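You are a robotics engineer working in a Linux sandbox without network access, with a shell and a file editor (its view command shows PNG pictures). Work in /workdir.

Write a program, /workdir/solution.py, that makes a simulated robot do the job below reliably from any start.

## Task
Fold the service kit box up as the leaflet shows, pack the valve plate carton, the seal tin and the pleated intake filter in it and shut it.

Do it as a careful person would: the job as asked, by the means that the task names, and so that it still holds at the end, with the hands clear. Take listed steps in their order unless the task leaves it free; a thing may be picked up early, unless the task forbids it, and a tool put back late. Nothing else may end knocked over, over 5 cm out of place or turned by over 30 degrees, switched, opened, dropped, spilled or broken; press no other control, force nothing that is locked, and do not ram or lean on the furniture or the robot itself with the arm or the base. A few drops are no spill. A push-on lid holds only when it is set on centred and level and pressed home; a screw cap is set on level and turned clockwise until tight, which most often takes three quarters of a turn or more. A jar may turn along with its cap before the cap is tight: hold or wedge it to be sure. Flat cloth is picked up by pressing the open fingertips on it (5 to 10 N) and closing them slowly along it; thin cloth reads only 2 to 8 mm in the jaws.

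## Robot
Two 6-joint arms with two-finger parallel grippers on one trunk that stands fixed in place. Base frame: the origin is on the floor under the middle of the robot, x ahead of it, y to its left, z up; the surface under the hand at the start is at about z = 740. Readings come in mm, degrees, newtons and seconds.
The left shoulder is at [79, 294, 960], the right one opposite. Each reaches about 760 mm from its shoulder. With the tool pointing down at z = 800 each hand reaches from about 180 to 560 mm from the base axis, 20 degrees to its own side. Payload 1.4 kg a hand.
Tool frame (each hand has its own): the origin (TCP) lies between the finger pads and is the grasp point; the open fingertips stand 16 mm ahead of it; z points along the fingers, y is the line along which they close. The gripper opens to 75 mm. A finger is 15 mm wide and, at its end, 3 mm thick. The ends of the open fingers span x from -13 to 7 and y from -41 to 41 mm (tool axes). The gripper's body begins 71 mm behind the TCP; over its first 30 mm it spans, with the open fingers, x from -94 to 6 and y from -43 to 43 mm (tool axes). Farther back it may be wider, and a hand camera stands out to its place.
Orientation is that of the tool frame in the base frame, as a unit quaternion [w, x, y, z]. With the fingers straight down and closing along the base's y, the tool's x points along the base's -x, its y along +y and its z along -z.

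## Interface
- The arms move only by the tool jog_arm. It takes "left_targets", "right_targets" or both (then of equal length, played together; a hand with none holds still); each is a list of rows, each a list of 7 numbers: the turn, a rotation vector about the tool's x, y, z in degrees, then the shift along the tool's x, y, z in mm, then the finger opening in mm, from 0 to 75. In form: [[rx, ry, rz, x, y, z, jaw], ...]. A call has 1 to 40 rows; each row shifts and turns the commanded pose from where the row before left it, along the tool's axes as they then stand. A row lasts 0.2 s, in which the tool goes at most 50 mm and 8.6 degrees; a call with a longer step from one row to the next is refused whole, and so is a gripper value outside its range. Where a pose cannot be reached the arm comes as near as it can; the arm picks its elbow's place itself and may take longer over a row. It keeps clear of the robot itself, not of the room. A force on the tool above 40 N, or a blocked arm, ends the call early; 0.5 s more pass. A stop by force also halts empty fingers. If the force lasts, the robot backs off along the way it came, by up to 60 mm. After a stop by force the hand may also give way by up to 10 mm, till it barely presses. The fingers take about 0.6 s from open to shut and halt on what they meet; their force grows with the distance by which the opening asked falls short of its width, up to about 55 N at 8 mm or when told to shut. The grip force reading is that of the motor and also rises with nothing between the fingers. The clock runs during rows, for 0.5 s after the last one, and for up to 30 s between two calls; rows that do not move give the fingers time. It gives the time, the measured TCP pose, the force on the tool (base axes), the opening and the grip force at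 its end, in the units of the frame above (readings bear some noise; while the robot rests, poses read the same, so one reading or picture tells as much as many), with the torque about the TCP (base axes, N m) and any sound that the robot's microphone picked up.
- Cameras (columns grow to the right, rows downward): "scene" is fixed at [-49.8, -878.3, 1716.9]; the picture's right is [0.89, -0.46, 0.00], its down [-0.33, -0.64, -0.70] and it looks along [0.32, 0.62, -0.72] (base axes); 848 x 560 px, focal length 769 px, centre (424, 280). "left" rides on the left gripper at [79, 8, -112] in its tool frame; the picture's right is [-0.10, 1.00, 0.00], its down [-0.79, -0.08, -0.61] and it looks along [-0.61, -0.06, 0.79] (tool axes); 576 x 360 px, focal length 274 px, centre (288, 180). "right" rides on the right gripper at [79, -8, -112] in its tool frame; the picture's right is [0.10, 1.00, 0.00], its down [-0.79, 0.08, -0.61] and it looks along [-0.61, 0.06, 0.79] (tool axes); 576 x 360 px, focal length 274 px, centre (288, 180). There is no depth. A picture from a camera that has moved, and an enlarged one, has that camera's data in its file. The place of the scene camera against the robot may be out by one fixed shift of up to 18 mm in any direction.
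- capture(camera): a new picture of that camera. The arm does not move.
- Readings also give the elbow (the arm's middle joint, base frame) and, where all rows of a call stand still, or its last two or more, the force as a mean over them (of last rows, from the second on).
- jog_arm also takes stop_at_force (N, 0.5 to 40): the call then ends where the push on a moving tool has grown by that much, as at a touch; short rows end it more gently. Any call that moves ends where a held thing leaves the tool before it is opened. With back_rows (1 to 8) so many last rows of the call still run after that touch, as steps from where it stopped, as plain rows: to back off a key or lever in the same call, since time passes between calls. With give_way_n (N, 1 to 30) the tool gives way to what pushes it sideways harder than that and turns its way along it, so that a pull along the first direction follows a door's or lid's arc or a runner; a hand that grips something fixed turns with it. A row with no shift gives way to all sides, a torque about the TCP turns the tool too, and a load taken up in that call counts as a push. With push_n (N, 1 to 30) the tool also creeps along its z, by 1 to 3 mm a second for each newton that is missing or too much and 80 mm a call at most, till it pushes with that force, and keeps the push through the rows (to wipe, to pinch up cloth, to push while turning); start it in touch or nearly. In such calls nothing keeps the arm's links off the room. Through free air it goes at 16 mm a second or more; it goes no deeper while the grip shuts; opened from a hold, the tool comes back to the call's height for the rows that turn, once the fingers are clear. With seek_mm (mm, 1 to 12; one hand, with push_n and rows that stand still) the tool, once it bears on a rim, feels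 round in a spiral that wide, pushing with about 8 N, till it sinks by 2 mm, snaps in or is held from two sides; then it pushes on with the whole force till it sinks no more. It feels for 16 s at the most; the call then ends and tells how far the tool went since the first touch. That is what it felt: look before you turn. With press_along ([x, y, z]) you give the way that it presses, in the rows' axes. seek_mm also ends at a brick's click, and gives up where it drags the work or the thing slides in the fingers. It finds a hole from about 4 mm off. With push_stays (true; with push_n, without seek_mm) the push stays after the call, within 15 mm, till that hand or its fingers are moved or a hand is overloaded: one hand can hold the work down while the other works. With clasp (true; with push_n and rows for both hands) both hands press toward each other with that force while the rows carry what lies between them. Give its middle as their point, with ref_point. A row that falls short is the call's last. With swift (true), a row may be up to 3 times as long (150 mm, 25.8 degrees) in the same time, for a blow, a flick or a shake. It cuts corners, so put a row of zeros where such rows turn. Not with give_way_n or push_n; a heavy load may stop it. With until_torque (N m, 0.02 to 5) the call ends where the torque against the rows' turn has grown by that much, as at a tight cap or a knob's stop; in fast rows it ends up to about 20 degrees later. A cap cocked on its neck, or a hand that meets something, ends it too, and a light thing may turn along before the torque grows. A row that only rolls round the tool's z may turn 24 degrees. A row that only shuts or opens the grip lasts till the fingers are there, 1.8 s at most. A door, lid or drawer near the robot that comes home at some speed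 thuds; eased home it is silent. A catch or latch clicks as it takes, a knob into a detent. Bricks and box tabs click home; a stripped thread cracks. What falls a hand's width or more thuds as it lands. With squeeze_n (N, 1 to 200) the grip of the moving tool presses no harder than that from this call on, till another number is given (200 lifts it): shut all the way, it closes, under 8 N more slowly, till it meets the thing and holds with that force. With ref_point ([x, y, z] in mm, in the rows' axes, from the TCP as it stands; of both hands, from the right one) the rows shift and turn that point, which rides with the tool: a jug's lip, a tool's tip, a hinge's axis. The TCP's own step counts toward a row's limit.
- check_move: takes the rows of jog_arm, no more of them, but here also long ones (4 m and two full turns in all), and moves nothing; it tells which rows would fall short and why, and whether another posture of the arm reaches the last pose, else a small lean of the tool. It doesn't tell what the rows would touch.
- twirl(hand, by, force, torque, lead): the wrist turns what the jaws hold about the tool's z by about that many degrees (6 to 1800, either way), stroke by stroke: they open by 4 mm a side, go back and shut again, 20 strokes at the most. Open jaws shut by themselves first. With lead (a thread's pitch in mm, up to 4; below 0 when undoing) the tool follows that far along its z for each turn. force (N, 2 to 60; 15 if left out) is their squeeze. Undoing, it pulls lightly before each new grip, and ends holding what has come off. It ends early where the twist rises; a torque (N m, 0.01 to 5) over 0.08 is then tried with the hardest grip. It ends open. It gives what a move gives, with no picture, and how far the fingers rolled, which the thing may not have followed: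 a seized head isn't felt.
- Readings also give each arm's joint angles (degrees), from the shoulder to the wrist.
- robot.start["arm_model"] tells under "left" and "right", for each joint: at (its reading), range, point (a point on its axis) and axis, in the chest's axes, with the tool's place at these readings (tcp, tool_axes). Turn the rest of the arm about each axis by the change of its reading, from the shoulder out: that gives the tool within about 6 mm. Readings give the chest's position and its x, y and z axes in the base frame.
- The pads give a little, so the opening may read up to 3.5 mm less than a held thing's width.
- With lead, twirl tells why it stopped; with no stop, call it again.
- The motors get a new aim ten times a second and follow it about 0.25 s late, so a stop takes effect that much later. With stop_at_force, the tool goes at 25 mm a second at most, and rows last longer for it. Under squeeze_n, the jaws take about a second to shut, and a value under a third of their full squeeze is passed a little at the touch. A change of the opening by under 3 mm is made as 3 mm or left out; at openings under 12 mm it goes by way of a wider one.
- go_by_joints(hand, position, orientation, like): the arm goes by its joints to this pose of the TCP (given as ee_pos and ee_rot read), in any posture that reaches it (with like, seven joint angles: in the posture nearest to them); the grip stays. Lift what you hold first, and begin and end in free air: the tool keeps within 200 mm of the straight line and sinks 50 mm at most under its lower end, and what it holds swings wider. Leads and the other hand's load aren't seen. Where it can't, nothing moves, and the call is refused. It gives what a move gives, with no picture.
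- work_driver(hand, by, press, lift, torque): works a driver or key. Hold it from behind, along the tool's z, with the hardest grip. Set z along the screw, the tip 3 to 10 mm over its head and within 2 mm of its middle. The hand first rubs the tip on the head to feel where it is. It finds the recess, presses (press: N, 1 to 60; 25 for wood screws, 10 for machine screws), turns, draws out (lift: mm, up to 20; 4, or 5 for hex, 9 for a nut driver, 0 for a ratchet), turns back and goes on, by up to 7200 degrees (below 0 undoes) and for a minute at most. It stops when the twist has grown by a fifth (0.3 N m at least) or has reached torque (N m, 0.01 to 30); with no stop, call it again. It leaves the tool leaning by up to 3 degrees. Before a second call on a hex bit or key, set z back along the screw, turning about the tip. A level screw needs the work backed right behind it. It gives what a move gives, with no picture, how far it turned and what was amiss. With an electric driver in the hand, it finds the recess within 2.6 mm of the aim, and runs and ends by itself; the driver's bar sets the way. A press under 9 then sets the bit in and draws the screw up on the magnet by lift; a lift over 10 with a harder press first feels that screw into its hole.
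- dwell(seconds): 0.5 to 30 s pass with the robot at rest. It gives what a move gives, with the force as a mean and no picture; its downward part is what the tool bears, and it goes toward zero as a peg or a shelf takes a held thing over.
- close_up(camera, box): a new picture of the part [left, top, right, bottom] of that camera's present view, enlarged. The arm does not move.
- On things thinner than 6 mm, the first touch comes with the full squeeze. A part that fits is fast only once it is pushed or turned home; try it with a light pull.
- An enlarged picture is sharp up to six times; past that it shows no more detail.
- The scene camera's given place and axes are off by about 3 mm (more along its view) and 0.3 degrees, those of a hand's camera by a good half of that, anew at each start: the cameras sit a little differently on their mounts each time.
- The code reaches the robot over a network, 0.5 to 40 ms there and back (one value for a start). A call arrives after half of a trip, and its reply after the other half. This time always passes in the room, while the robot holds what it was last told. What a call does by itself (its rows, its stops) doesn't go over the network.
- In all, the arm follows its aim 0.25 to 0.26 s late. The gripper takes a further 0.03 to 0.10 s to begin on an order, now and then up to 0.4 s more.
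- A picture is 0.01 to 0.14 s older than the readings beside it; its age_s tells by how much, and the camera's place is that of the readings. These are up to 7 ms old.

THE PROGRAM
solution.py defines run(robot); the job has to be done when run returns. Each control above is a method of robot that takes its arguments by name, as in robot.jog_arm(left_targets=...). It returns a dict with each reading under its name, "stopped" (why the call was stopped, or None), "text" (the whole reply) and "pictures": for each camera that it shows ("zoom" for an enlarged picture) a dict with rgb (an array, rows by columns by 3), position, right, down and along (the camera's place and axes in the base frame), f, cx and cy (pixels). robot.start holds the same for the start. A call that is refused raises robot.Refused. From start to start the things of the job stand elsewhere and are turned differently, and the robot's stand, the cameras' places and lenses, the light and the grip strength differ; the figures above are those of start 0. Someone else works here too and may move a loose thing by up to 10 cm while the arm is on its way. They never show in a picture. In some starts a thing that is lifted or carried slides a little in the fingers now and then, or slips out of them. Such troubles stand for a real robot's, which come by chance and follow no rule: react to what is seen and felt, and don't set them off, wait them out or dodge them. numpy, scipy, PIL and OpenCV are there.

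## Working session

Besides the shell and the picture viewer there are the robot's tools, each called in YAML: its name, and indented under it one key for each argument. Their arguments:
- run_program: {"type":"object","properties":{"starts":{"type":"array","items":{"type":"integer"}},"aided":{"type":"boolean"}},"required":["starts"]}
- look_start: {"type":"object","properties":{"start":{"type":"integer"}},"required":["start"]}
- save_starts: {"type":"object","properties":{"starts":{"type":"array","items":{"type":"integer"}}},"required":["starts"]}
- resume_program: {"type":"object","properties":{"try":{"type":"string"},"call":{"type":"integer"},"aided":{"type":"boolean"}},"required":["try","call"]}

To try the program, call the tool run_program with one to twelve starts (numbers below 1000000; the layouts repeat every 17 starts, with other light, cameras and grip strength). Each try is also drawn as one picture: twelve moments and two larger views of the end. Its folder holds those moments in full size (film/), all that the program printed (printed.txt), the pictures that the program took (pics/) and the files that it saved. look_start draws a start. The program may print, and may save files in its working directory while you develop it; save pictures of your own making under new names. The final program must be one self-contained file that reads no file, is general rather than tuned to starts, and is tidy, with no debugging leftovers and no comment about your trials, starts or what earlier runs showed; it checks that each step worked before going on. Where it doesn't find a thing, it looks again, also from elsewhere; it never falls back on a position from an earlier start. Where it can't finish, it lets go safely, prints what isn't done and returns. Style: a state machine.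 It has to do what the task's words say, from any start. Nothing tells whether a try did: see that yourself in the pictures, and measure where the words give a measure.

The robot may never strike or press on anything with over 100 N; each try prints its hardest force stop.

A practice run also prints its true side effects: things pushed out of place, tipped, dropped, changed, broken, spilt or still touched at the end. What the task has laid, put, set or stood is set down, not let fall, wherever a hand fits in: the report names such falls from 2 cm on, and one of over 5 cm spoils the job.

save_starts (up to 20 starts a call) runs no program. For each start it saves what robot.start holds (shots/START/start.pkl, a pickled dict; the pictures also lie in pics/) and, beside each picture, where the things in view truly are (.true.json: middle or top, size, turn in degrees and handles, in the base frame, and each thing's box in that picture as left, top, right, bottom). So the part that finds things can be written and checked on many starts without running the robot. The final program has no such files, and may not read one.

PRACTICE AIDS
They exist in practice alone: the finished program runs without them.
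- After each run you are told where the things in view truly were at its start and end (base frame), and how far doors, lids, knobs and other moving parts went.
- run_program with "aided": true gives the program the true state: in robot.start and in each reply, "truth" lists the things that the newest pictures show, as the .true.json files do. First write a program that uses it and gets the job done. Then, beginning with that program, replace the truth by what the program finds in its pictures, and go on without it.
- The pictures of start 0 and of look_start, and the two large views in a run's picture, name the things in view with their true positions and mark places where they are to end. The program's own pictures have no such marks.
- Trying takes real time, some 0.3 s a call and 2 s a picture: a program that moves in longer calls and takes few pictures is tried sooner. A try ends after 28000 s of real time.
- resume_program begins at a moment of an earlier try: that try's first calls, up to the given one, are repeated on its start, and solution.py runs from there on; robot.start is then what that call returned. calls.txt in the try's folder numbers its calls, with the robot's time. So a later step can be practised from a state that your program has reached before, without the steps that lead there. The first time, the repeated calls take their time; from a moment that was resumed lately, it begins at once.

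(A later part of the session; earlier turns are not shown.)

```bash
cd /workdir && cat src/p3.py && sed -n 1,228p src/p1.py
```

```text
# ---------------------------------------------------------------- motion

def opposite(hand):
    return HANDS[1 - HANDS.index(hand)]


class Way:
    """A way point: the tool's pose, the point of it that works, its push and the jaws' opening."""

    def __init__(self, tool, point=TIP, push=(0, 0, 0), jaw=None):
        self.tool, self.jaw = tool, jaw
        self.point, self.push = np.array(point, float), np.array(push, float)

    @property
    def spot(self):
        return apply(self.tool, self.point)

    def moved(self, motion):
        return Way(motion @ self.tool, self.point, self.push, self.jaw)

    def raised(self, height):
        return self.moved(pose(np.eye(3), [0, 0, height]))


class Arm:
    """One soft arm: what it reads, what it was told and what it takes to get it somewhere."""

    STIFFNESS = np.array([80, 80, 80, 10, 10, 10])  # N m per radian
    GIVE = 0.6  # mm per N that the readings run ahead of a loaded fingertip
    WRIST = np.array([-44, 0, -170])
    BULK = np.array([(*WRIST, 60), (79, 0, -112, 30), (-44, 75, -86, 15), (-44, -75, -86, 15)])

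    def __init__(self, start, hand):
        self.hand, self.chain = hand, Chain(start, hand)
        self.read(start)
        self.told(self.reading, 75)
        self.halt()
        self.last_seen, self.errors, self.point = self.joints, np.zeros(6), TIP
        self.mount = self.lens = inverse(self.reading) @ Picture(hand, start['pictures'][hand]).read
        self.sense = np.zeros(6)  # which way each joint moved last
        self.friction = np.array([[0.25, 1.3, 0.3, 0.4, 0.55, 0.6], [0.25, 1.2, 1.1, 0.4, 0.55, 0.6]])

    def read(self, reply):
        w, x, y, z = reply[f'{self.hand}_ee_rot']
        self.reading = pose(Rotation.from_quat([x, y, z, w]).as_matrix(), reply[f'{self.hand}_ee_pos'])
        joints = np.array(reply[f'{self.hand}_joint angles'])[Chain.MOVING]
        self.joints, self.gap = self.chain.solve(self.reading, joints)[0], reply[f'{self.hand}_finger_gap']

    def told(self, tool, jaw):
        self.command, self.jaw = tool, jaw
        self.sent = self.chain.solve(tool, self.joints)[0]

    def halt(self):
        self.wanted, self.push = self.joints, np.zeros(3)

    def tool(self, joints):
        return self.chain.forward(joints + self.errors)

    def way(self, push=(0, 0, 0), jaw=None):
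        """The way point that the arm is aiming at, with another push or opening."""
        return Way(self.tool(self.wanted), self.point, push, jaw)

    @property
    def spot(self):
        """Where the working point truly is."""
        return apply(self.tool(self.joints), self.point) - self.GIVE * self.push

    def solve(self, tool, near=None):
        if near is None:
            x, y, _ = tool[:3, 3] - self.chain.points[0]
            near = np.array([slope(y, x), 35, 75, 60, 90, 0])
        return self.chain.solve(tool, near, self.errors)

    def reach(self, tool, near=None):
        joints, miss = self.solve(tool, near)
        require(miss < 8, f'the {self.hand} hand cannot reach {tool[:3, 3].round()}')
        return joints

    def ease(self, *ways):
        """The least room, roughly in degrees, to a joint's limit, full stretch or the stand."""
        room = [25]
        for way in ways:
            joints, miss = self.solve(way.tool)
            x, y, z = apply(way.tool, self.BULK[:, :3]).T
            clear = np.linalg.norm(np.maximum([x - 158, abs(y) - 436, abs(z - 848) - 23], 0), axis=0)
            room += [*(joints - self.chain.low - miss), *(self.chain.high - joints - miss),
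                     joints[2] - 25 - miss, *(clear - self.BULK[:, 3]) / 2]
        return min(room)

    def jacobian(self, joints, point):
        tool, jacobian = self.chain.links(joints + self.errors)
        return jacobian[:3] + np.cross(jacobian[3:].T, tool[:3, :3] @ point).T

    def order(self, joints, point, push):
        """The command that brings the joints there against their friction, and exerts the push."""
        self.sense = np.clip(self.sense + 5 * (joints - self.wanted), -1, 1)
        self.wanted, self.point, self.push = joints, point, push
        load = np.degrees(push @ self.jacobian(joints, point) / 1000 / self.STIFFNESS)
        drag = (self.friction[0] * (self.sense + 1) + self.friction[1] * (self.sense - 1)) / 2
        return self.chain.forward(np.clip(joints + load + drag, self.chain.low + 0.5,
                                          self.chain.high - 0.5))

    def learn_friction(self, before):
        """After a free move: how far each joint that moved has stayed behind its command."""
        lag, went = self.sent - self.joints, self.joints - before
        for i, most in enumerate([1.2, 2.2, 2.2, 1.2, 1.2, 1.2]):
            if abs(went[i]) > 0.3 and self.sense[i] == np.sign(went[i]) and abs(lag[i]) < most:
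                side = int(went[i] < 0)
                self.friction[side, i] += 0.4 * (lag[i] * self.sense[i] - self.friction[side, i])


class Rig:
    """Moves both arms through way points."""

    def __init__(self, robot):
        self.robot = robot
        self.arms = {hand: Arm(robot.start, hand) for hand in HANDS}

    def call(self, name, **arguments):
        try:
            reply = getattr(self.robot, name)(**arguments)
        except self.robot.Refused as refusal:
            raise Trouble(str(refusal))
        if 'left_ee_pos' in reply:
            for arm in self.arms.values():
                arm.read(reply)
        return reply

    def picture(self, hand):
        return Picture(hand, self.call('capture', camera=hand)['pictures'][hand])

    def wait(self, seconds):
        self.call('dwell', seconds=seconds)

    def move(self, plan, speed=25, swing=6, rest=0, **options):
        """Go through each hand's way points, by at most speed mm and swing degrees a row."""
        arms = {hand: self.arms[hand] for hand in plan}
        last = {hand: arm.way(arm.push, arm.jaw) for hand, arm in arms.items()}
        joints, path = {hand: arm.wanted for hand, arm in arms.items()}, []
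        for i in range(max(map(len, plan.values()))):
            ways = {hand: copy.copy(ways[min(i, len(ways) - 1)]) for hand, ways in plan.items()}
            count = 1
            for hand, way in ways.items():
                way.jaw = last[hand].jaw if way.jaw is None else way.jaw
                count = max(count, norm((way.tool - last[hand].tool)[:3, 3]) / speed,
                            norm(turn_between(last[hand].tool, way.tool)) / swing,
                            norm(way.push - last[hand].push) / 5)
            for t in np.linspace(0, 1, math.ceil(count - 1e-6) + 1)[1:]:
                path.append({})
                for hand, way in ways.items():
                    was = last[hand]
                    joints[hand] = arms[hand].reach(blend(was.tool, way.tool, t), joints[hand])
                    jaw = was.jaw + t * (way.jaw - was.jaw) if was.jaw and way.jaw else way.jaw
                    path[-1][hand] = joints[hand], way.point, was.push + t * (way.push - was.push), jaw
            last = ways
        goals = [{hand: (arms[hand].order(*aim), jaw) for hand, (*aim, jaw) in step.items()}
                 for step in path]
        self.play(goals + goals[-1:] * rest, rest > 1, **options)

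    def grip(self, hand, jaw, squeeze=200):
        self.play([{hand: (self.arms[hand].command, jaw)}], squeeze_n=squeeze)
        return self.arms[hand].gap

    def settle(self, hand):
        """Nudge the joints that friction holds short of their aims."""
        arm = self.arms[hand]
        for _ in range(3):
            if norm(arm.spot - arm.way().spot) < 1.5:
                return
            error = arm.wanted - arm.joints
            sense, off = np.sign(error), abs(error) > [0.08, 0.08, 0.08, 0.15, 0.15, 0.4]
            friction = np.where(error > 0, *arm.friction)
            stuck = (arm.sent - arm.joints) * sense > friction - 0.2
            aims = np.where(stuck, arm.sent + np.clip(error, -1, 1), arm.wanted + sense * friction)
            arm.sense = np.where(off, sense, arm.sense)
            self.play([{hand: (arm.chain.forward(np.where(off, aims, arm.sent)), arm.jaw)}] * 2, True)

    def track(self, hand, way, most=12, tries=1, tolerance=2):
        """Go to a way point under an unknown load: what the tool falls short by adds to its push."""
        arm = self.arms[hand]
        for i in range(tries):
            miss, jacobian = arm.way().spot - arm.spot, arm.jacobian(arm.wanted, arm.point)
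            if i and norm(miss) < tolerance:
                return
            push = arm.push + 0.7 * np.linalg.solve(jacobian / arm.STIFFNESS @ jacobian.T / 1000, miss)
            push *= min(1, most / (norm(push) + 1e-6))
            self.move({hand: [Way(way.tool, way.point, push, way.jaw)]}, speed=6, swing=5)

    def rows(self, goals):
        """The goals, with more in between where a step would be too long for one row."""
        rows, last = [], {hand: (self.arms[hand].command, None) for hand in goals[0]}
        for goal in goals:
            count = max(max(norm((tool - last[hand][0])[:3, 3]) / 49,
                            norm(turn_between(last[hand][0], tool)) / 8.5, 1)
                        for hand, (tool, _) in goal.items())
            rows += [{hand: (blend(last[hand][0], tool, t), jaw) for hand, (tool, jaw) in goal.items()}
                     for t in np.linspace(0, 1, math.ceil(count) + 1)[1:]]
            last = goal
        return rows

    def jog(self, rows, **options):
        """One call of jog_arm. Returns how many rows were done, and why the next one was not."""
        for hand in rows[0]:
            tools = [self.arms[hand].command] + [row[hand][0] for row in rows]
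            options[f'{hand}_targets'] = [
                np.r_[turn_between(a, b), (inverse(a) @ b)[:3, 3], np.clip(row[hand][1], 0, 75)].tolist()
                for a, b, row in zip(tools, tools[1:], rows)]
        reply = self.call('jog_arm', **options)
        short = re.search(r'\w+ hand out of reach.*', reply['text'])
        stop = reply['stopped'] or short and short[0]
        at = re.search(r'row (\d+)', stop or '')
        row = min(int(at[1]), len(rows)) if at else len(rows)
        for hand, (tool, jaw) in rows[row - 1].items():
            arm = self.arms[hand]
            reset = reply['stopped'] or f'{hand} hand out of reach' in reply['text']
            arm.told(arm.reading if reset else tool, jaw)
        return row - bool(stop), stop

    def play(self, goals, learn=False, **options):
        """Command the goals, each {hand: (pose, opening)}, and go on after harmless stops."""
        before, stops = {hand: self.arms[hand].joints for hand in goals[0]}, 0
        while goals:
            rows = self.rows(goals)
            done, stop = self.jog(rows[:40], **options)
            goals, stops = rows[done:], stops + bool(stop)
            if stop and (stops > 3 or not self.remedy(stop, list(before))):
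                for hand in before:
                    self.arms[hand].halt()
                raise Trouble(stop)
        for hand, joints in before.items():
            if learn and not self.arms[hand].push.any():
                self.arms[hand].learn_friction(joints)

    def remedy(self, stop, hands):
        """Whether the rows can go on: open fingers only brushed the box, or room has been made."""
        if 'held thing left' in stop:
            return self.arms[re.search('left|right', stop)[0]].jaw > 20
        if 'other arm' not in stop or len(hands) > 1:
            return False
        arm, other = self.arms[hands[0]], self.arms[opposite(hands[0])]
        away = apply(other.reading, Arm.WRIST) - apply(arm.reading, Arm.WRIST)
        way, lean = other.way(other.push), 6 * unit(np.cross([0, 0, 1], away))
        self.move({other.hand: [way.moved(about(way.spot, lean))]}, swing=3)
        return True
"""Fold the service kit box, pack the carton, the tin and the filter in it and shut it.

Lengths are in mm, angles in degrees and forces in N. The box's frame lies on the table under the
middle of its bottom, with +y toward the lid and -y toward the front wall.
"""
import collections
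import contextlib
import copy
import itertools
import math
import re

import cv2
import numpy as np
from scipy.spatial.transform import Rotation

HANDS = ('left', 'right')
TABLE = 740.0
TIP = np.array([0, 0, 16.0])  # the fingertips' middle in the tool frame


class Trouble(Exception):
    """A step did not go as planned."""


def require(ok, why):
    if not ok:
        raise Trouble(why)


# ---------------------------------------------------------------- geometry

def sin(angle):
    return math.sin(math.radians(angle))


def cos(angle):
    return math.cos(math.radians(angle))


def slope(rise, run):
    return math.degrees(math.atan2(rise, run))


def wrap(angle):
    return (angle + 180) % 360 - 180


def norm(v):
    return float(np.linalg.norm(v))


def unit(v):
    return np.asarray(v, float) / norm(v)


def turn(rotvec):
    return Rotation.from_rotvec(np.radians(rotvec)).as_matrix()


def turn_between(a, b):
    """The rotation vector from pose a to pose b, in a's axes."""
    return np.degrees(Rotation.from_matrix(a[:3, :3].T @ b[:3, :3]).as_rotvec())


def pose(rotation, position):
    result = np.eye(4)
    result[:3, :3], result[:3, 3] = rotation, position
    return result


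def pose_from_axes(axes, position):
    return pose(Rotation.from_matrix(np.column_stack(axes)).as_matrix(), position)


def on_table(x, y, yaw):
    return pose(turn([0, 0, yaw]), [x, y, TABLE])


def about(point, rotvec):
    rotation = turn(rotvec)
    return pose(rotation, point - rotation @ np.asarray(point, float))


def inverse(frame):
    return pose(frame[:3, :3].T, -frame[:3, :3].T @ frame[:3, 3])


def apply(frame, points):
    return np.asarray(points, float) @ frame[:3, :3].T + frame[:3, 3]


def shifted(frame, shift):
    return pose(frame[:3, :3], frame[:3, 3] + shift)


def blend(a, b, t):
    return pose(a[:3, :3] @ turn(t * turn_between(a, b)), a[:3, 3] + t * (b[:3, 3] - a[:3, 3]))


def at_height(outline, z):
    return np.c_[outline, np.full(len(outline), z)]


class Chain:
    """One arm's kinematics, by its six moving joints."""

    MOVING = [0, 1, 3, 4, 5, 6]

    def __init__(self, start, hand):
        model, chest = start['arm_model'][hand], np.array(start['chest position'])
        self.zero = np.array(model['at'])[self.MOVING]
        self.points = np.array(model['point'])[self.MOVING] + chest
        self.axes = np.array([unit(model['axis'][i]) for i in self.MOVING])
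        self.low, self.high = np.array(model['range'])[self.MOVING].T
        self.tool = pose_from_axes(model['tool_axes'], model['tcp'] + chest)

    def links(self, joints):
        """The tool's pose and its Jacobian (shift, then turn, per radian)."""
        turns = turn(self.axes * (joints - self.zero)[:, None])
        link, points, axes = np.eye(4), [], []
        for point, axis, rotation in zip(self.points, self.axes, turns):
            points.append(apply(link, point))
            axes.append(link[:3, :3] @ axis)
            link = link @ pose(rotation, point - rotation @ point)
        tool = link @ self.tool
        return tool, np.c_[np.cross(axes, tool[:3, 3] - points), axes].T

    def forward(self, joints):
        return self.links(joints)[0]

    def solve(self, goal, joints, offset=0):
        """The joints, from these on, that come nearest to the goal, and by how much they miss."""
        for _ in range(40):
            tool, jacobian = self.links(joints + offset)
            swing = tool[:3, :3] @ np.radians(turn_between(tool, goal))
            error = np.r_[goal[:3, 3] - tool[:3, 3], 200 * swing]
            if norm(error) < 0.05:
                break
            jacobian[3:] *= 200
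            normal = jacobian.T @ jacobian + 100 * np.eye(6)
            step = np.degrees(np.linalg.solve(normal, jacobian.T @ error))
            joints = np.clip(joints + step * min(1, 20 / abs(step).max()), self.low, self.high)
        return joints, norm(error)


# ---------------------------------------------------------------- the blank and the items

def both_halves(right):
    return right + mirrored(right)


def mirrored(outline):
    return [(-x, y) for x, y in outline[::-1]]


CARD = 3.0
SIDE = [(86.5, -68.2), (135, -68.2), (135, 68.2), (86.5, 68.2)]
FRONT_EAR = [(90, -68.2), (90, -127), (123.3, -127), (133.2, -107.2), (133.2, -68.2)]
BACK_EAR = [(90, 68.2), (133.2, 68.2), (133.2, 105), (123.3, 124.8), (90, 124.8)]
WING = [(82, 127), (91, 128.7), (98.5, 134), (106.5, 143), (114.5, 155), (122.3, 171),
        (122.3, 232.3), (82, 248)]
INNER = [(30, -172), (32, -175), (63, -175), (65, -172), (81, -172), (84.3, -126.6)]

# name: the panel that it hangs on, a point on its crease, the crease's axis, its flat outline
PANELS = {
    'base': (None, (0, 0), (1, 0), both_halves([(86.5, -71.6), (86.5, 71.6)])),
    'front': ('base', (0, -71.6), (-1, 0), both_halves([(87.8, -119.6), (87.8, -71.6)])),
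    'top': ('front', (0, -119.6), (-1, 0), both_halves([(84.5, -126.6), (84.5, -119.6)])),
    'inner': ('top', (0, -126.6), (-1, 0), both_halves(INNER)),
    'back': ('base', (0, 71.6), (1, 0), both_halves([(87, 71.6), (87, 120.5)])),
    'lid': ('back', (0, 119.7), (1, 0), both_halves([(83, 119.7), (83, 254.5)])),
    'flap': ('lid', (0, 252.4), (1, 0), both_halves([(78, 252.4), (65.6, 294.2)])),
    'side+': ('base', (86.5, 0), (0, -1), SIDE),
    'side-': ('base', (-86.5, 0), (0, 1), mirrored(SIDE)),
    'front ear+': ('side+', (111, -68.2), (-1, 0), FRONT_EAR),
    'front ear-': ('side-', (-111, -68.2), (-1, 0), mirrored(FRONT_EAR)),
    'back ear+': ('side+', (111, 68.2), (1, 0), BACK_EAR),
    'back ear-': ('side-', (-111, 68.2), (1, 0), mirrored(BACK_EAR)),
    'wing+': ('lid', (82, 186), (0, -1), WING),
    'wing-': ('lid', (-82, 186), (0, 1), mirrored(WING)),
}
CREASES = list(PANELS)[1:]


def signed(name, sign):
    return name + ('+' if sign > 0 else '-')


def disc(radius):
    return [(radius * cos(a), radius * sin(a)) for a in range(0, 360, 15)]


# name: outline from above, height, width between the fingers
ITEMS = {
    'carton': ([(46, 29), (-46, 29), (-46, -29), (46, -29)], 18, 58),
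    'tin': (disc(26.5), 20, 53),
    'filter': (disc(23), 22, 46),
}


def panel_frames(angles):
    """Where each panel's flat outline goes in the box's frame at these crease angles."""
    frames = {'base': np.eye(4)}
    for name in CREASES:
        parent, point, axis, _ = PANELS[name]
        bend = np.array([*axis, 0.0]) * angles.get(name, 0)
        frames[name] = frames[parent] @ about([*point, CARD / 2], bend)
    return frames


def carried_by(name):
    """A panel and all that hang on it."""
    return [name] + [m for child in CREASES if PANELS[child][0] == name for m in carried_by(child)]


def along_outline(outline, spacing):
    """Evenly spaced points along an outline, and its direction at each."""
    corners, points, directions = at_height(outline, 0), [], []
    for a, b in zip(corners, corners[1:]):
        count = int(norm(b - a) / spacing)
        points += [a + (b - a) * (i + 0.5) / count for i in range(count)]
        directions += [unit(b - a)] * count
    return np.array(points), np.array(directions)


EDGES = {name: along_outline(panel[3] + panel[3][:1], 4) for name, panel in PANELS.items()}
MOVES_WITH = np.array([[name in carried_by(crease) for crease in CREASES] for name in PANELS])
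```

```bash
cd /workdir && cat dev/tail.py build.py dev/st.sh dev/ed.py; ls; ls tries | tail -8
```

```text
# ---- development tail: logs to files, snapshots, resume
import sys, pickle, glob, traceback, time
RESUME=None; STOP=None; HOOK=None; EXTRA=None
TRUE={'front':'front wall','top':'wall top','inner':'inner wall','back':'back wall','lid':'lid','flap':'lid flap','side+':'right side','side-':'left side','front ear+':'right front ear','front ear-':'left front ear','back ear+':'right back ear','back ear-':'left back ear','wing+':'right lid wing','wing-':'left lid wing'}
LONG={'carton':'valve plate carton','tin':'seal tin','filter':'pleated intake filter'}
class Dev:
    n=0; truth={}; shown={}; job=None; log=None; snaps={}; looks={}; clock=0; states=0; troubles=[]; moves=[]
def out(*a): print(*a,file=Dev.log,flush=True)
def I(v): return ','.join(f'{x:.0f}' for x in v).replace('-0,','0,')
def brief(n): return n.replace('front ear','fe').replace('back ear','be')
def tang(): return {k:Dev.truth[n]['now'] for k,n in TRUE.items() if n in Dev.truth}
def changes():
    o=''; now={k:np.array([v]) for k,v in tang().items()}
    for k,n in {'box':'service kit box',**LONG}.items():
        t=Dev.truth.get(n)
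        if t: now[k]=np.array([*t['centre'],t['yaw']%360 if k=='box' else t['tilt']])
        if abs(v-Dev.shown.get(k,0)).max()>(2.5 if len(v)>1 else 1.9): Dev.shown[k]=v; o+=f' {brief(k)}={I(v)}'
    return o
class Proxy:
    def __init__(s,robot): s.r=robot; s.start=robot.start; s.Refused=robot.Refused; s.take(robot.start)
    def take(s,r):
        for t in r.get('truth',[]): Dev.truth[t['name'].replace('service kit box ','')]=t
        Dev.clock=r.get('clock',Dev.clock)
    def __getattr__(s,name):
        def f(**k):
            r=getattr(s.r,name)(**k); Dev.n+=1; s.take(r)
            odd=[l for l in r['text'].split('\n') if l and name in('jog_arm','dwell') and not re.match(r'(left|right)(_| joints allow)|chest|clock|stops so',l)]
            if odd: out('  TEXT',Dev.n,*[re.sub(r'approached as far as the arm can|; the commanded pose is now the measured one|\(the readings.*?\)','',l) for l in odd])
            return r
        return f
def caller():
    f=sys._getframe(2); names=[]
    while f:
        if f.f_code.co_name in vars(Job) or f.f_code.co_name in('hold','park','survey'): names.append(f'{f.f_code.co_name}:{f.f_lineno}')
        f=f.f_back
    return names[0] if names else '?'
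def logged(name):
    real=getattr(Rig,name)
    def f(s,first,*a,**k):
        try: return real(s,first,*a,**k)
        finally:
            B=Dev.job.belief.box; o=f' {Dev.n} {caller()}'+('' if name=='move' else ' '+name)
            for h in (first if name=='move' else [first] if name!='wait' else []):
                arm=s.arms[h]; p=apply(arm.tool(arm.joints),arm.point); o+=f' {h[0]}[{I(apply(inverse(B),p))}] e[{I((p-arm.way().spot)@B[:3,:3])}]'+(f' f[{I(arm.push@B[:3,:3])}]' if arm.push.any() else '')+f' g{arm.gap:.0f}'
                if not arm.push.any() and abs(arm.sent-arm.joints).max()>4: o+=f' lag[{I(arm.sent-arm.joints)}]'
            out(o+' |'+changes())
            if HOOK: HOOK(Dev.job,o)
    setattr(Rig,name,f)
for _n in('move','grip','wait'): logged(_n)
def _update(s,picture,real=Belief.update):
    arm=s.arms[picture.hand]; doubted=[n for d in s.doubts.values() for n in d]; t0=time.time()
    Dev.looks[Dev.n,picture.hand]=copy.deepcopy(dict(belief={k:v for k,v in vars(s).items() if k!='arms'},arm={k:v for k,v in vars(arm).items() if k!='chain'},true=tang()))
    ok=real(s,picture); r,w=picture.agreement(*s.view(picture,s.state)); t=Dev.truth.get('service kit box'); T=tang()
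    o=f"  look {Dev.n} {picture.hand[0]} {'' if ok else 'FAILED '}{r.sum()}/{w.sum()}"+(f" box{I(np.r_[s.place[:2]-t['centre'][:2],wrap(s.place[2]-t['yaw'])])}" if t else f' at {I(s.place)}')
    o+=''.join(f' {brief(n)}={v:.0f}'+(f'({T[n]:.0f})' if n in T else '') for n,v in s.angles.items() if n in doubted or abs(v-T.get(n,v))>6)
    out(o+(f' {time.time()-t0:.0f}s' if time.time()-t0>2 else '')); return ok
Belief.update=_update
def zoom(job,p,half=100):
    c=Dev.scene; d=apply(job.belief.box,p)-c['position']; z=d@c['along']; u=np.array([c['cx']+c['f']*(d@c['right'])/z,c['cy']+c['f']*(d@c['down'])/z]); k=min(half*c['f']/norm(d),270)
    x=np.clip(u[0],k*1.5,848-k*1.5); y=np.clip(u[1],k,560-k); job.rig.call('close_up',camera='scene',box=[int(b) for b in (x-k*1.5,y-k,x+k*1.5,y+k)])
def snapshot(job):
    Dev.snaps[Dev.n]=pickle.dumps(dict(job={k:v for k,v in vars(job).items() if k not in('rig','arms','belief','put_back')},belief={k:v for k,v in vars(job.belief).items() if k!='arms'},
        arms={h:{k:v for k,v in vars(a).items() if k!='chain'} for h,a in job.arms.items()},chains={h:vars(a.chain) for h,a in job.arms.items()},scene=Dev.scene))
def _next(s,real=Job.next_state):
    snapshot(s); state=real(s); name=state and ' '.join(map(str,[state[0].__name__,*state[1:]])); Dev.states+=1
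    out(f'== {Dev.n} t={Dev.clock:.0f} {name}'+(f' items {[(k,I(v)) for k,v in s.items.items()]}' if state and state[0].__name__ in('move_aside','pack') else ''))
    if STOP and state and STOP(s,name): return None
    return state
Job.next_state=_next
def _recover(s,real=Job.recover):
    out('TROUBLE',Dev.n,sys.exc_info()[1]); real(s)
Job.recover=_recover
def run(robot):
    Dev.log=open('log.txt','w'); robot=Proxy(robot)
    if RESUME:
        snaps=pickle.load(open(glob.glob(f'/workdir/runs/{RESUME[0]}*/snaps.pkl')[0],'rb')); d=pickle.loads(snaps[RESUME[1]]); Dev.n=RESUME[1]; Dev.scene=d['scene']
        job=Job.__new__(Job); job.rig=Rig.__new__(Rig); job.rig.robot=robot; job.arms=job.rig.arms={}; job.put_back=None
        for h in HANDS:
            a=job.arms[h]=Arm.__new__(Arm); vars(a).update(d['arms'][h]); a.chain=Chain.__new__(Chain); vars(a.chain).update(d['chains'][h])
        job.belief=Belief(job.arms); vars(job.belief).update(d['belief']); vars(job).update(d['job']); Dev.snaps={k:v for k,v in snaps.items() if k<=Dev.n}
    else:
        job=Job(robot); Dev.scene={k:v for k,v in robot.start['pictures']['scene'].items() if k!='rgb'}
    Dev.job=job
    if hasattr(type(robot.r),'bind'): robot.r.bind(job)
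    try:
        if EXTRA: EXTRA(job)
        else: job.run()
    except Exception: traceback.print_exc(file=sys.stdout); traceback.print_exc(file=Dev.log)
    snapshot(job); pickle.dump(Dev.snaps,open('snaps.pkl','wb')); pickle.dump(Dev.looks,open('looks.pkl','wb'))
    out('END',Dev.n,Dev.clock,{brief(k):round(v) for k,v in tang().items()}); print('end: calls',Dev.n,'clock',Dev.clock,'states',Dev.states)
#!/usr/bin/env python3
"""build.py [dev [RUN CALL]] [extra.py] -> solution.py"""
import sys
a=sys.argv[1:]; s=''.join(open(f'/workdir/src/p{i}.py').read() for i in range(1,6))
if a and a[0]=='dev':
    s+='\n\n'+open('/workdir/dev/tail.py').read()
    for x in a[1:]:
        s+=open(x).read() if x.endswith('.py') else x+'\n'
open('/workdir/solution.py','w').write(s); print(len(s.split('\n')),'lines')
#!/bin/bash
# st.sh RUN_START pattern [nth]: the log of the nth state matching pattern
awk -v p="$2" -v n="${3:-1}" '/^== /{on=0; if($0~p && ++k==n) on=1} on' /workdir/runs/$1*/log.txt | cut -c1-${W:-150}
def sub(f,a,b,n=1):
    f=f'/workdir/src/p{f}.py' if isinstance(f,int) else f
    s=open(f).read(); assert s.count(a)>=1,(f,a); open(f,'w').write(s.replace(a,b) if n==0 else s.replace(a,b,n))
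bak
build.py
dev
mont.py
pics
runs
shots
solution.py
src
start0
v
```

```bash
cd /workdir && ls runs | tail -12; for s in 6 7 11; do echo "--- $s"; W=170 dev/st.sh 077_start$s curl | tail -8;  W=170 dev/st.sh 077_start$s roll; done
```

```text
075_start6
075_start7
076_start11
076_start5
076_start6
076_start7
077_start10
077_start11
077_start13
077_start5
077_start6
077_start7
--- 6
 193 hold:990 r[22,-102,6] e[3,-3,3] f[0,-1,-6] g0 | front=6 top=7 inner=6 box=385,-26,746,177
 194 hold:991 r[23,-102,2] e[4,-3,-1] f[0,-3,-16] g0 | box=385,-25,749,177
 195 curl:1465 l[-12,-134,40] e[-2,0,7] f[0,5,1] g0 | top=57 inner=13
 196 curl:1467 l[-11,-117,42] e[-1,5,5] f[0,7,-1] g0 | top=84
 197 curl:1467 l[-9,-104,37] e[1,8,2] f[0,7,-3] g0 | top=106 inner=10
 198 curl:1467 l[-9,-104,36] e[1,2,4] f[0,7,-4] g0 |
 199 curl:1468 wait |
 200 curl:1470 l[-11,-163,26] e[-1,4,1] g0 | top=61 inner=1
== 200 t=340 roll
 201 park:951 r[74,364,170] e[0,2,-0] g75 | front=13 box=385,-26,742,177
 202 roll:1487 l[10,-139,72] e[2,3,2] g75 |
 203 hold:988 r[24,12,76] e[-1,-2,1] g0 |
  look 204 r 126/7 box-5,4,0 front=14(13) top=57(61)
 205 hold:989 r[24,12,14] e[-1,-2,-0] g0 |
 206 hold:990 r[25,12,4] e[0,-2,1] f[0,-1,-6] g0 |
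 207 hold:991 r[26,13,2] e[1,-1,-1] f[0,-3,-20] g0 |
 208 roll:1487 l[10,-141,70] e[3,1,-0] g75 |
  look 209 l 247/0 box-5,4,0
 210 roll:1490 l[8,-137,4] e[0,-1,-0] g75 |
 211 roll:1493 l[5,-107,24] e[-3,2,2] f[0,3,2] g75 | front=30
 212 roll:1496 l[5,-103,30] e[-3,-5,-0] f[0,3,2] g75 | front=38
 213 roll:1496 l[6,-90,36] e[-2,-2,1] f[1,4,1] g75 | front=55
 214 roll:1496 l[7,-81,38] e[-1,1,1] f[1,5,1] g75 | front=70 side+=76 side-=74 fe+=84 fe-=83
 215 roll:1497 l[7,-75,39] e[-1,4,1] f[1,6,0] g75 | front=79 top=58 fe+=88 fe-=90
 216 roll:1498 l[8,-39,41] e[0,4,16] f[0,0,-5] g44 | front=82 top=7 inner=111 side+=86 side-=92 fe-=104
  TEXT 217 stopped in row 6 (left hand): the force on the tool passed its limit at 40 N 
 217 roll:1501 l[8,-60,29] e[0,0,0] g24 | front=89 top=50 inner=102 side-=86 fe-=90
TROUBLE 217 stopped in row 6 (left hand): the force on the tool passed its limit at 40 N (the readings are from after the stop); the commanded pose is now the measured on
 218 withdraw:1143 l[8,-57,28] e[0,3,-0] g36 | inner=89
 219 park:951 l[110,-400,172] e[2,-3,2] g74 | front=46 top=38 inner=61 side+=79 side-=76 fe+=79 fe-=79
 220 park:951 r[60,359,170] e[-13,-2,-0] g75 lag[5,-4,3,0,10,3] |
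 221 survey:1014 l[137,-246,253] e[1,-1,3] g74 r[107,223,269] e[-9,10,19] g75 lag[10,1,1,0,10,8] |
 224 survey:1014 l[33,-251,247] e[2,0,-3] g74 r[3,219,266] e[-7,10,16] g75 lag[7,2,2,-1,10,3] |
  look 226 l 254/0 box-3,5,1 front=47(46) top=60(38) inner=0(61)
  look 226 r 353/18 box-2,5,1 top=72(38) inner=12(61)
  look 226 l 142/0 box-2,5,1 top=72(38) inner=13(61)
  look 226 r 166/13 box-2,4,0 top=73(38) inner=13(61)
--- 7
 201 hold:990 r[19,-100,5] e[0,-1,2] f[0,-1,-6] g0 | front=7 top=7 inner=6 box=375,-17,748,176
 202 hold:991 r[20,-100,3] e[1,-1,-0] f[0,-3,-16] g0 |
 203 curl:1465 l[-11,-135,39] e[-1,-1,6] f[0,5,1] g0 | top=55 inner=12
 204 curl:1467 l[-10,-116,43] e[0,6,6] f[0,7,-1] g0 | top=83
 205 curl:1467 l[-7,-103,36] e[3,9,1] f[0,7,-3] g0 | top=106
 206 curl:1467 l[-7,-101,36] e[3,5,3] f[-1,6,-3] g0 | top=109 inner=10
 207 curl:1468 wait |
 208 curl:1470 l[-11,-164,29] e[-1,3,4] g0 | top=61 inner=2
== 208 t=354 roll
 209 park:951 r[65,370,170] e[-3,1,-0] g75 | front=13 box=375,-17,742,176
 210 roll:1487 l[9,-140,70] e[1,2,0] g75 |
 211 hold:988 r[25,14,74] e[0,0,-1] g0 |
  look 212 r 123/0 box9,0,-0 front=14(13) top=57(61)
 213 hold:989 r[26,14,13] e[1,0,-1] g0 |
 214 hold:990 r[29,15,3] e[4,1,0] f[0,-1,-6] g0 |
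 215 hold:991 r[30,15,2] e[5,1,-1] f[0,-3,-20] g0 |
 216 roll:1487 l[9,-141,68] e[1,1,-2] g75 |
  look 217 l 218/0 box9,0,0
 218 roll:1490 l[7,-138,4] e[-1,-2,0] g75 |
 220 roll:1493 l[6,-106,22] e[-2,3,0] f[0,3,2] g75 | front=31
 221 roll:1496 l[7,-102,29] e[-1,-4,-1] f[0,3,2] g75 | front=40
 222 roll:1496 l[7,-90,37] e[-1,-2,2] f[0,3,3] g75 | front=57
 223 roll:1496 l[8,-81,40] e[0,1,3] f[0,4,2] g75 | front=71 side+=75 fe+=84 fe-=83
 224 roll:1497 l[8,-76,41] e[0,3,3] f[0,5,1] g75 | front=78 top=58 side-=73 fe+=89 fe-=90
 225 roll:1497 l[8,-75,41] e[0,4,3] f[0,5,1] g75 |
 226 roll:1497 l[8,-75,41] e[0,4,3] f[0,6,-0] g75 | front=80 fe+=91 fe-=93
 227 roll:1498 l[8,-39,45] e[0,4,20] f[0,0,-5] g52 | front=76 top=87 inner=23 side+=92 side-=92 fe+=105 fe-=109
 228 roll:1501 l[8,-62,42] e[0,-1,35] f[0,0,-7] g45 | front=73 top=16 inner=106 side+=90 side-=90 fe+=88 fe-=88
 229 roll:1502 l[7,-63,42] e[-1,0,35] g45 lag[0,3,3,-6,1,-0] |
 230 roll:1503 grip l[7,-63,43] e[-1,0,36] g45 lag[0,4,2,-6,1,-0] |
 231 roll:1504 grip l[7,-63,43] e[-1,0,36] g45 lag[0,4,2,-6,1,-0] |
 232 roll:1505 l[6,-64,43] e[-2,5,35] g45 lag[0,3,2,-5,1,-1] |
 233 roll:1507 grip l[6,-64,43] e[-2,5,35] g45 lag[0,3,2,-5,1,-1] |
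 234 roll:1508 l[6,-63,57] e[-2,6,-33] g45 lag[0,-5,-2,6,1,-1] | front=71 top=12 back=5 box=376,-17,747,176
TROUBLE 234 the tabs are not in their slots
 235 withdraw:1143 l[8,-64,45] e[0,5,-45] g57 lag[-1,-6,-4,8,1,-1] | front=65 top=32 inner=63 back=0 side+=77 side-=75 fe+=82 fe-=82 box=376,-16,741,176
 236 park:951 l[125,-390,170] e[4,0,0] g75 | front=42 fe+=79 fe-=79
 237 park:951 r[66,370,169] e[-2,2,-1] g75 |
 238 survey:1014 l[147,-237,252] e[1,1,2] g75 r[113,222,249] e[-1,1,-1] g75 |
 241 survey:1014 l[40,-244,248] e[-1,1,-2] g75 r[10,215,247] e[1,1,-3] g75 |
  look 243 l 244/25 box10,-12,0 front=23(42) top=52(32) inner=4(63)
  look 243 r FAILED 28/187 box10,-12,0 front=23(42) top=52(32) inner=4(63)
  look 243 l FAILED 175/60 box10,-12,0 front=23(42) top=52(32) inner=4(63)
  look 243 r FAILED 27/75 box10,-12,0 front=23(42) top=52(32) inner=4(63)
 244 survey:1014 l[102,-183,248] e[3,-1,-2] g75 r[75,138,249] e[-2,1,-1] g75 |
  look 246 l FAILED 5/104 box10,-12,0 front=23(42) top=52(32) inner=4(63)
  look 246 r 203/0 box7,-6,-1 front=26(42) top=50(32) inner=4(63)
 247 survey:1014 l[83,-346,250] e[2,0,-0] g75 r[29,311,250] e[1,0,-0] g75 |
  look 249 l FAILED 7/42 box7,-6,-1 front=26(42) top=50(32) inner=4(63)
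  look 249 r 147/10 box10,-4,-0 front=27(42) top=50(32) inner=4(63)
 250 survey:1014 l[20,-429,250] e[0,1,-0] g75 r[-44,387,248] e[0,0,-2] g75 |
  look 252 l FAILED 0/0 box10,-4,-0 front=27(42) top=50(32) inner=4(63)
  look 252 r FAILED 0/0 box10,-4,-0 front=27(42) top=50(32) inner=4(63)
 253 survey:1014 l[20,-430,248] e[1,0,-2] g75 r[-45,387,249] e[0,0,-1] g75 |
  look 255 l 96/5 box9,-4,-1 front=32(42) top=48(32) inner=4(63)
  look 255 r 213/20 box9,-3,-1 front=33(42) top=48(32) inner=3(63)
--- 11
 221 hold:990 l[-23,-101,7] e[-3,-2,4] f[0,-1,-6] g0 | front=6 top=7 inner=6
 222 hold:991 l[-24,-101,3] e[-5,-2,-0] f[0,-3,-16] g0 | top=10 inner=8 box=371,28,749,6
 223 curl:1465 r[10,-133,39] e[0,1,6] f[0,5,1] g0 | top=59 inner=13
 224 curl:1467 r[9,-116,42] e[-1,6,5] f[0,6,-1] g0 | top=84
 225 curl:1467 r[9,-104,37] e[-1,8,2] f[1,7,-2] g0 | top=105 inner=10
 226 curl:1467 r[9,-104,36] e[-1,2,4] f[1,6,-3] g0 |
 227 curl:1468 wait |
 228 curl:1470 r[7,-165,26] e[-3,2,1] g0 | top=60 inner=1
== 228 t=392 roll
 229 park:951 l[-56,360,171] e[0,0,1] g75 | front=12 box=371,28,742,6
 230 roll:1487 r[-12,-142,69] e[-4,0,-1] g75 |
 231 hold:988 l[-29,14,74] e[-4,0,-1] g0 |
  look 232 l 131/0 box7,-1,-1 front=13(12) top=56(60)
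 233 hold:989 l[-29,15,12] e[-4,1,-2] g0 |
 234 hold:990 l[-30,14,4] e[-5,0,1] f[0,-1,-6] g0 |
 235 hold:991 l[-30,16,3] e[-5,2,-0] f[0,-3,-20] g0 |
 236 roll:1487 r[-10,-142,66] e[-2,0,-4] g75 |
  look 237 r 239/0 box6,-1,-1
 238 roll:1490 r[-9,-138,4] e[-1,-2,-0] g75 |
 242 roll:1493 r[-7,-110,24] e[2,-1,2] f[0,3,2] g75 | front=29
 243 roll:1496 r[-7,-106,30] e[1,-7,-0] f[0,4,2] g75 | front=37
 244 roll:1496 r[-7,-89,38] e[1,-1,3] f[0,5,1] g75 | front=61
 245 roll:1496 r[-7,-76,42] e[1,6,5] f[0,6,-0] g75 | front=81 top=56 side+=74 side-=75 fe+=92 fe-=91
 246 roll:1497 r[-7,-74,42] e[1,5,4] f[0,7,-2] g75 | front=84 fe+=96 fe-=95
 247 roll:1497 r[-7,-72,42] e[1,7,4] f[0,7,-3] g75 | front=87 top=53 fe+=100 fe-=99
 248 roll:1497 r[-7,-72,42] e[1,7,4] f[0,8,-5] g75 |
 249 roll:1498 r[-8,-42,44] e[0,1,19] f[0,0,-5] g51 | front=74 top=71 inner=46 side+=90 side-=90 fe+=89 fe-=89
 250 roll:1501 r[-8,-62,42] e[0,-1,35] f[0,0,-7] g45 | top=15 inner=106
 251 roll:1502 r[-7,-63,43] e[1,0,36] g45 lag[0,3,3,-6,0,-0] |
 252 roll:1503 grip r[-7,-63,43] e[1,0,36] g45 lag[0,3,3,-6,0,-0] |
 253 roll:1504 grip r[-7,-63,43] e[1,0,36] g45 lag[0,3,3,-6,0,-0] |
 254 roll:1505 r[-6,-64,43] e[2,5,35] g45 lag[0,2,2,-5,1,-1] |
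 255 roll:1507 grip r[-7,-63,45] e[1,6,37] g45 lag[-1,3,2,-5,1,-1] |
  TEXT 256 stopped in row 4 (left hand): the force on the tool passed its limit at 40 N 
 256 roll:1508 r[-5,-64,71] e[0,0,0] g35 | front=46 top=31 inner=62 side+=77 side-=77 fe+=79 fe-=79
TROUBLE 256 stopped in row 4 (left hand): the force on the tool passed its limit at 40 N (the readings are from after the stop); the commanded pose is now the measured on
  TEXT 257 left hand out of reach, : row 9 (row 9: the arm would meet the other arm; short by 29.0 mm and 0.0 degrees)
 258 park:951 r[-13,-72,58] e[-8,-8,-13] g35 | front=39 top=45
 259 park:951 l[-54,366,176] e[1,6,6] g75 |
 260 withdraw:1143 r[-13,-69,58] e[-8,-5,-13] g47 |
 261 park:951 r[-127,-398,164] e[-3,-1,-6] g75 |
 262 survey:1014 l[-101,221,259] e[3,8,9] g75 r[-148,-244,244] e[-3,1,-6] g75 |
 265 survey:1014 l[2,209,252] e[1,5,2] g75 r[-40,-257,241] e[0,-2,-9] g75 |
  look 267 l 458/16 box7,1,-1 front=34(41) top=72(44) inner=30(62)
  look 267 r 221/0 box7,0,-1 top=70(44) inner=27(62)
  look 267 l 222/12 box7,1,-1 top=68(44) inner=29(62)
  look 267 r 138/0 box7,0,-1 top=68(44) inner=29(62)
```

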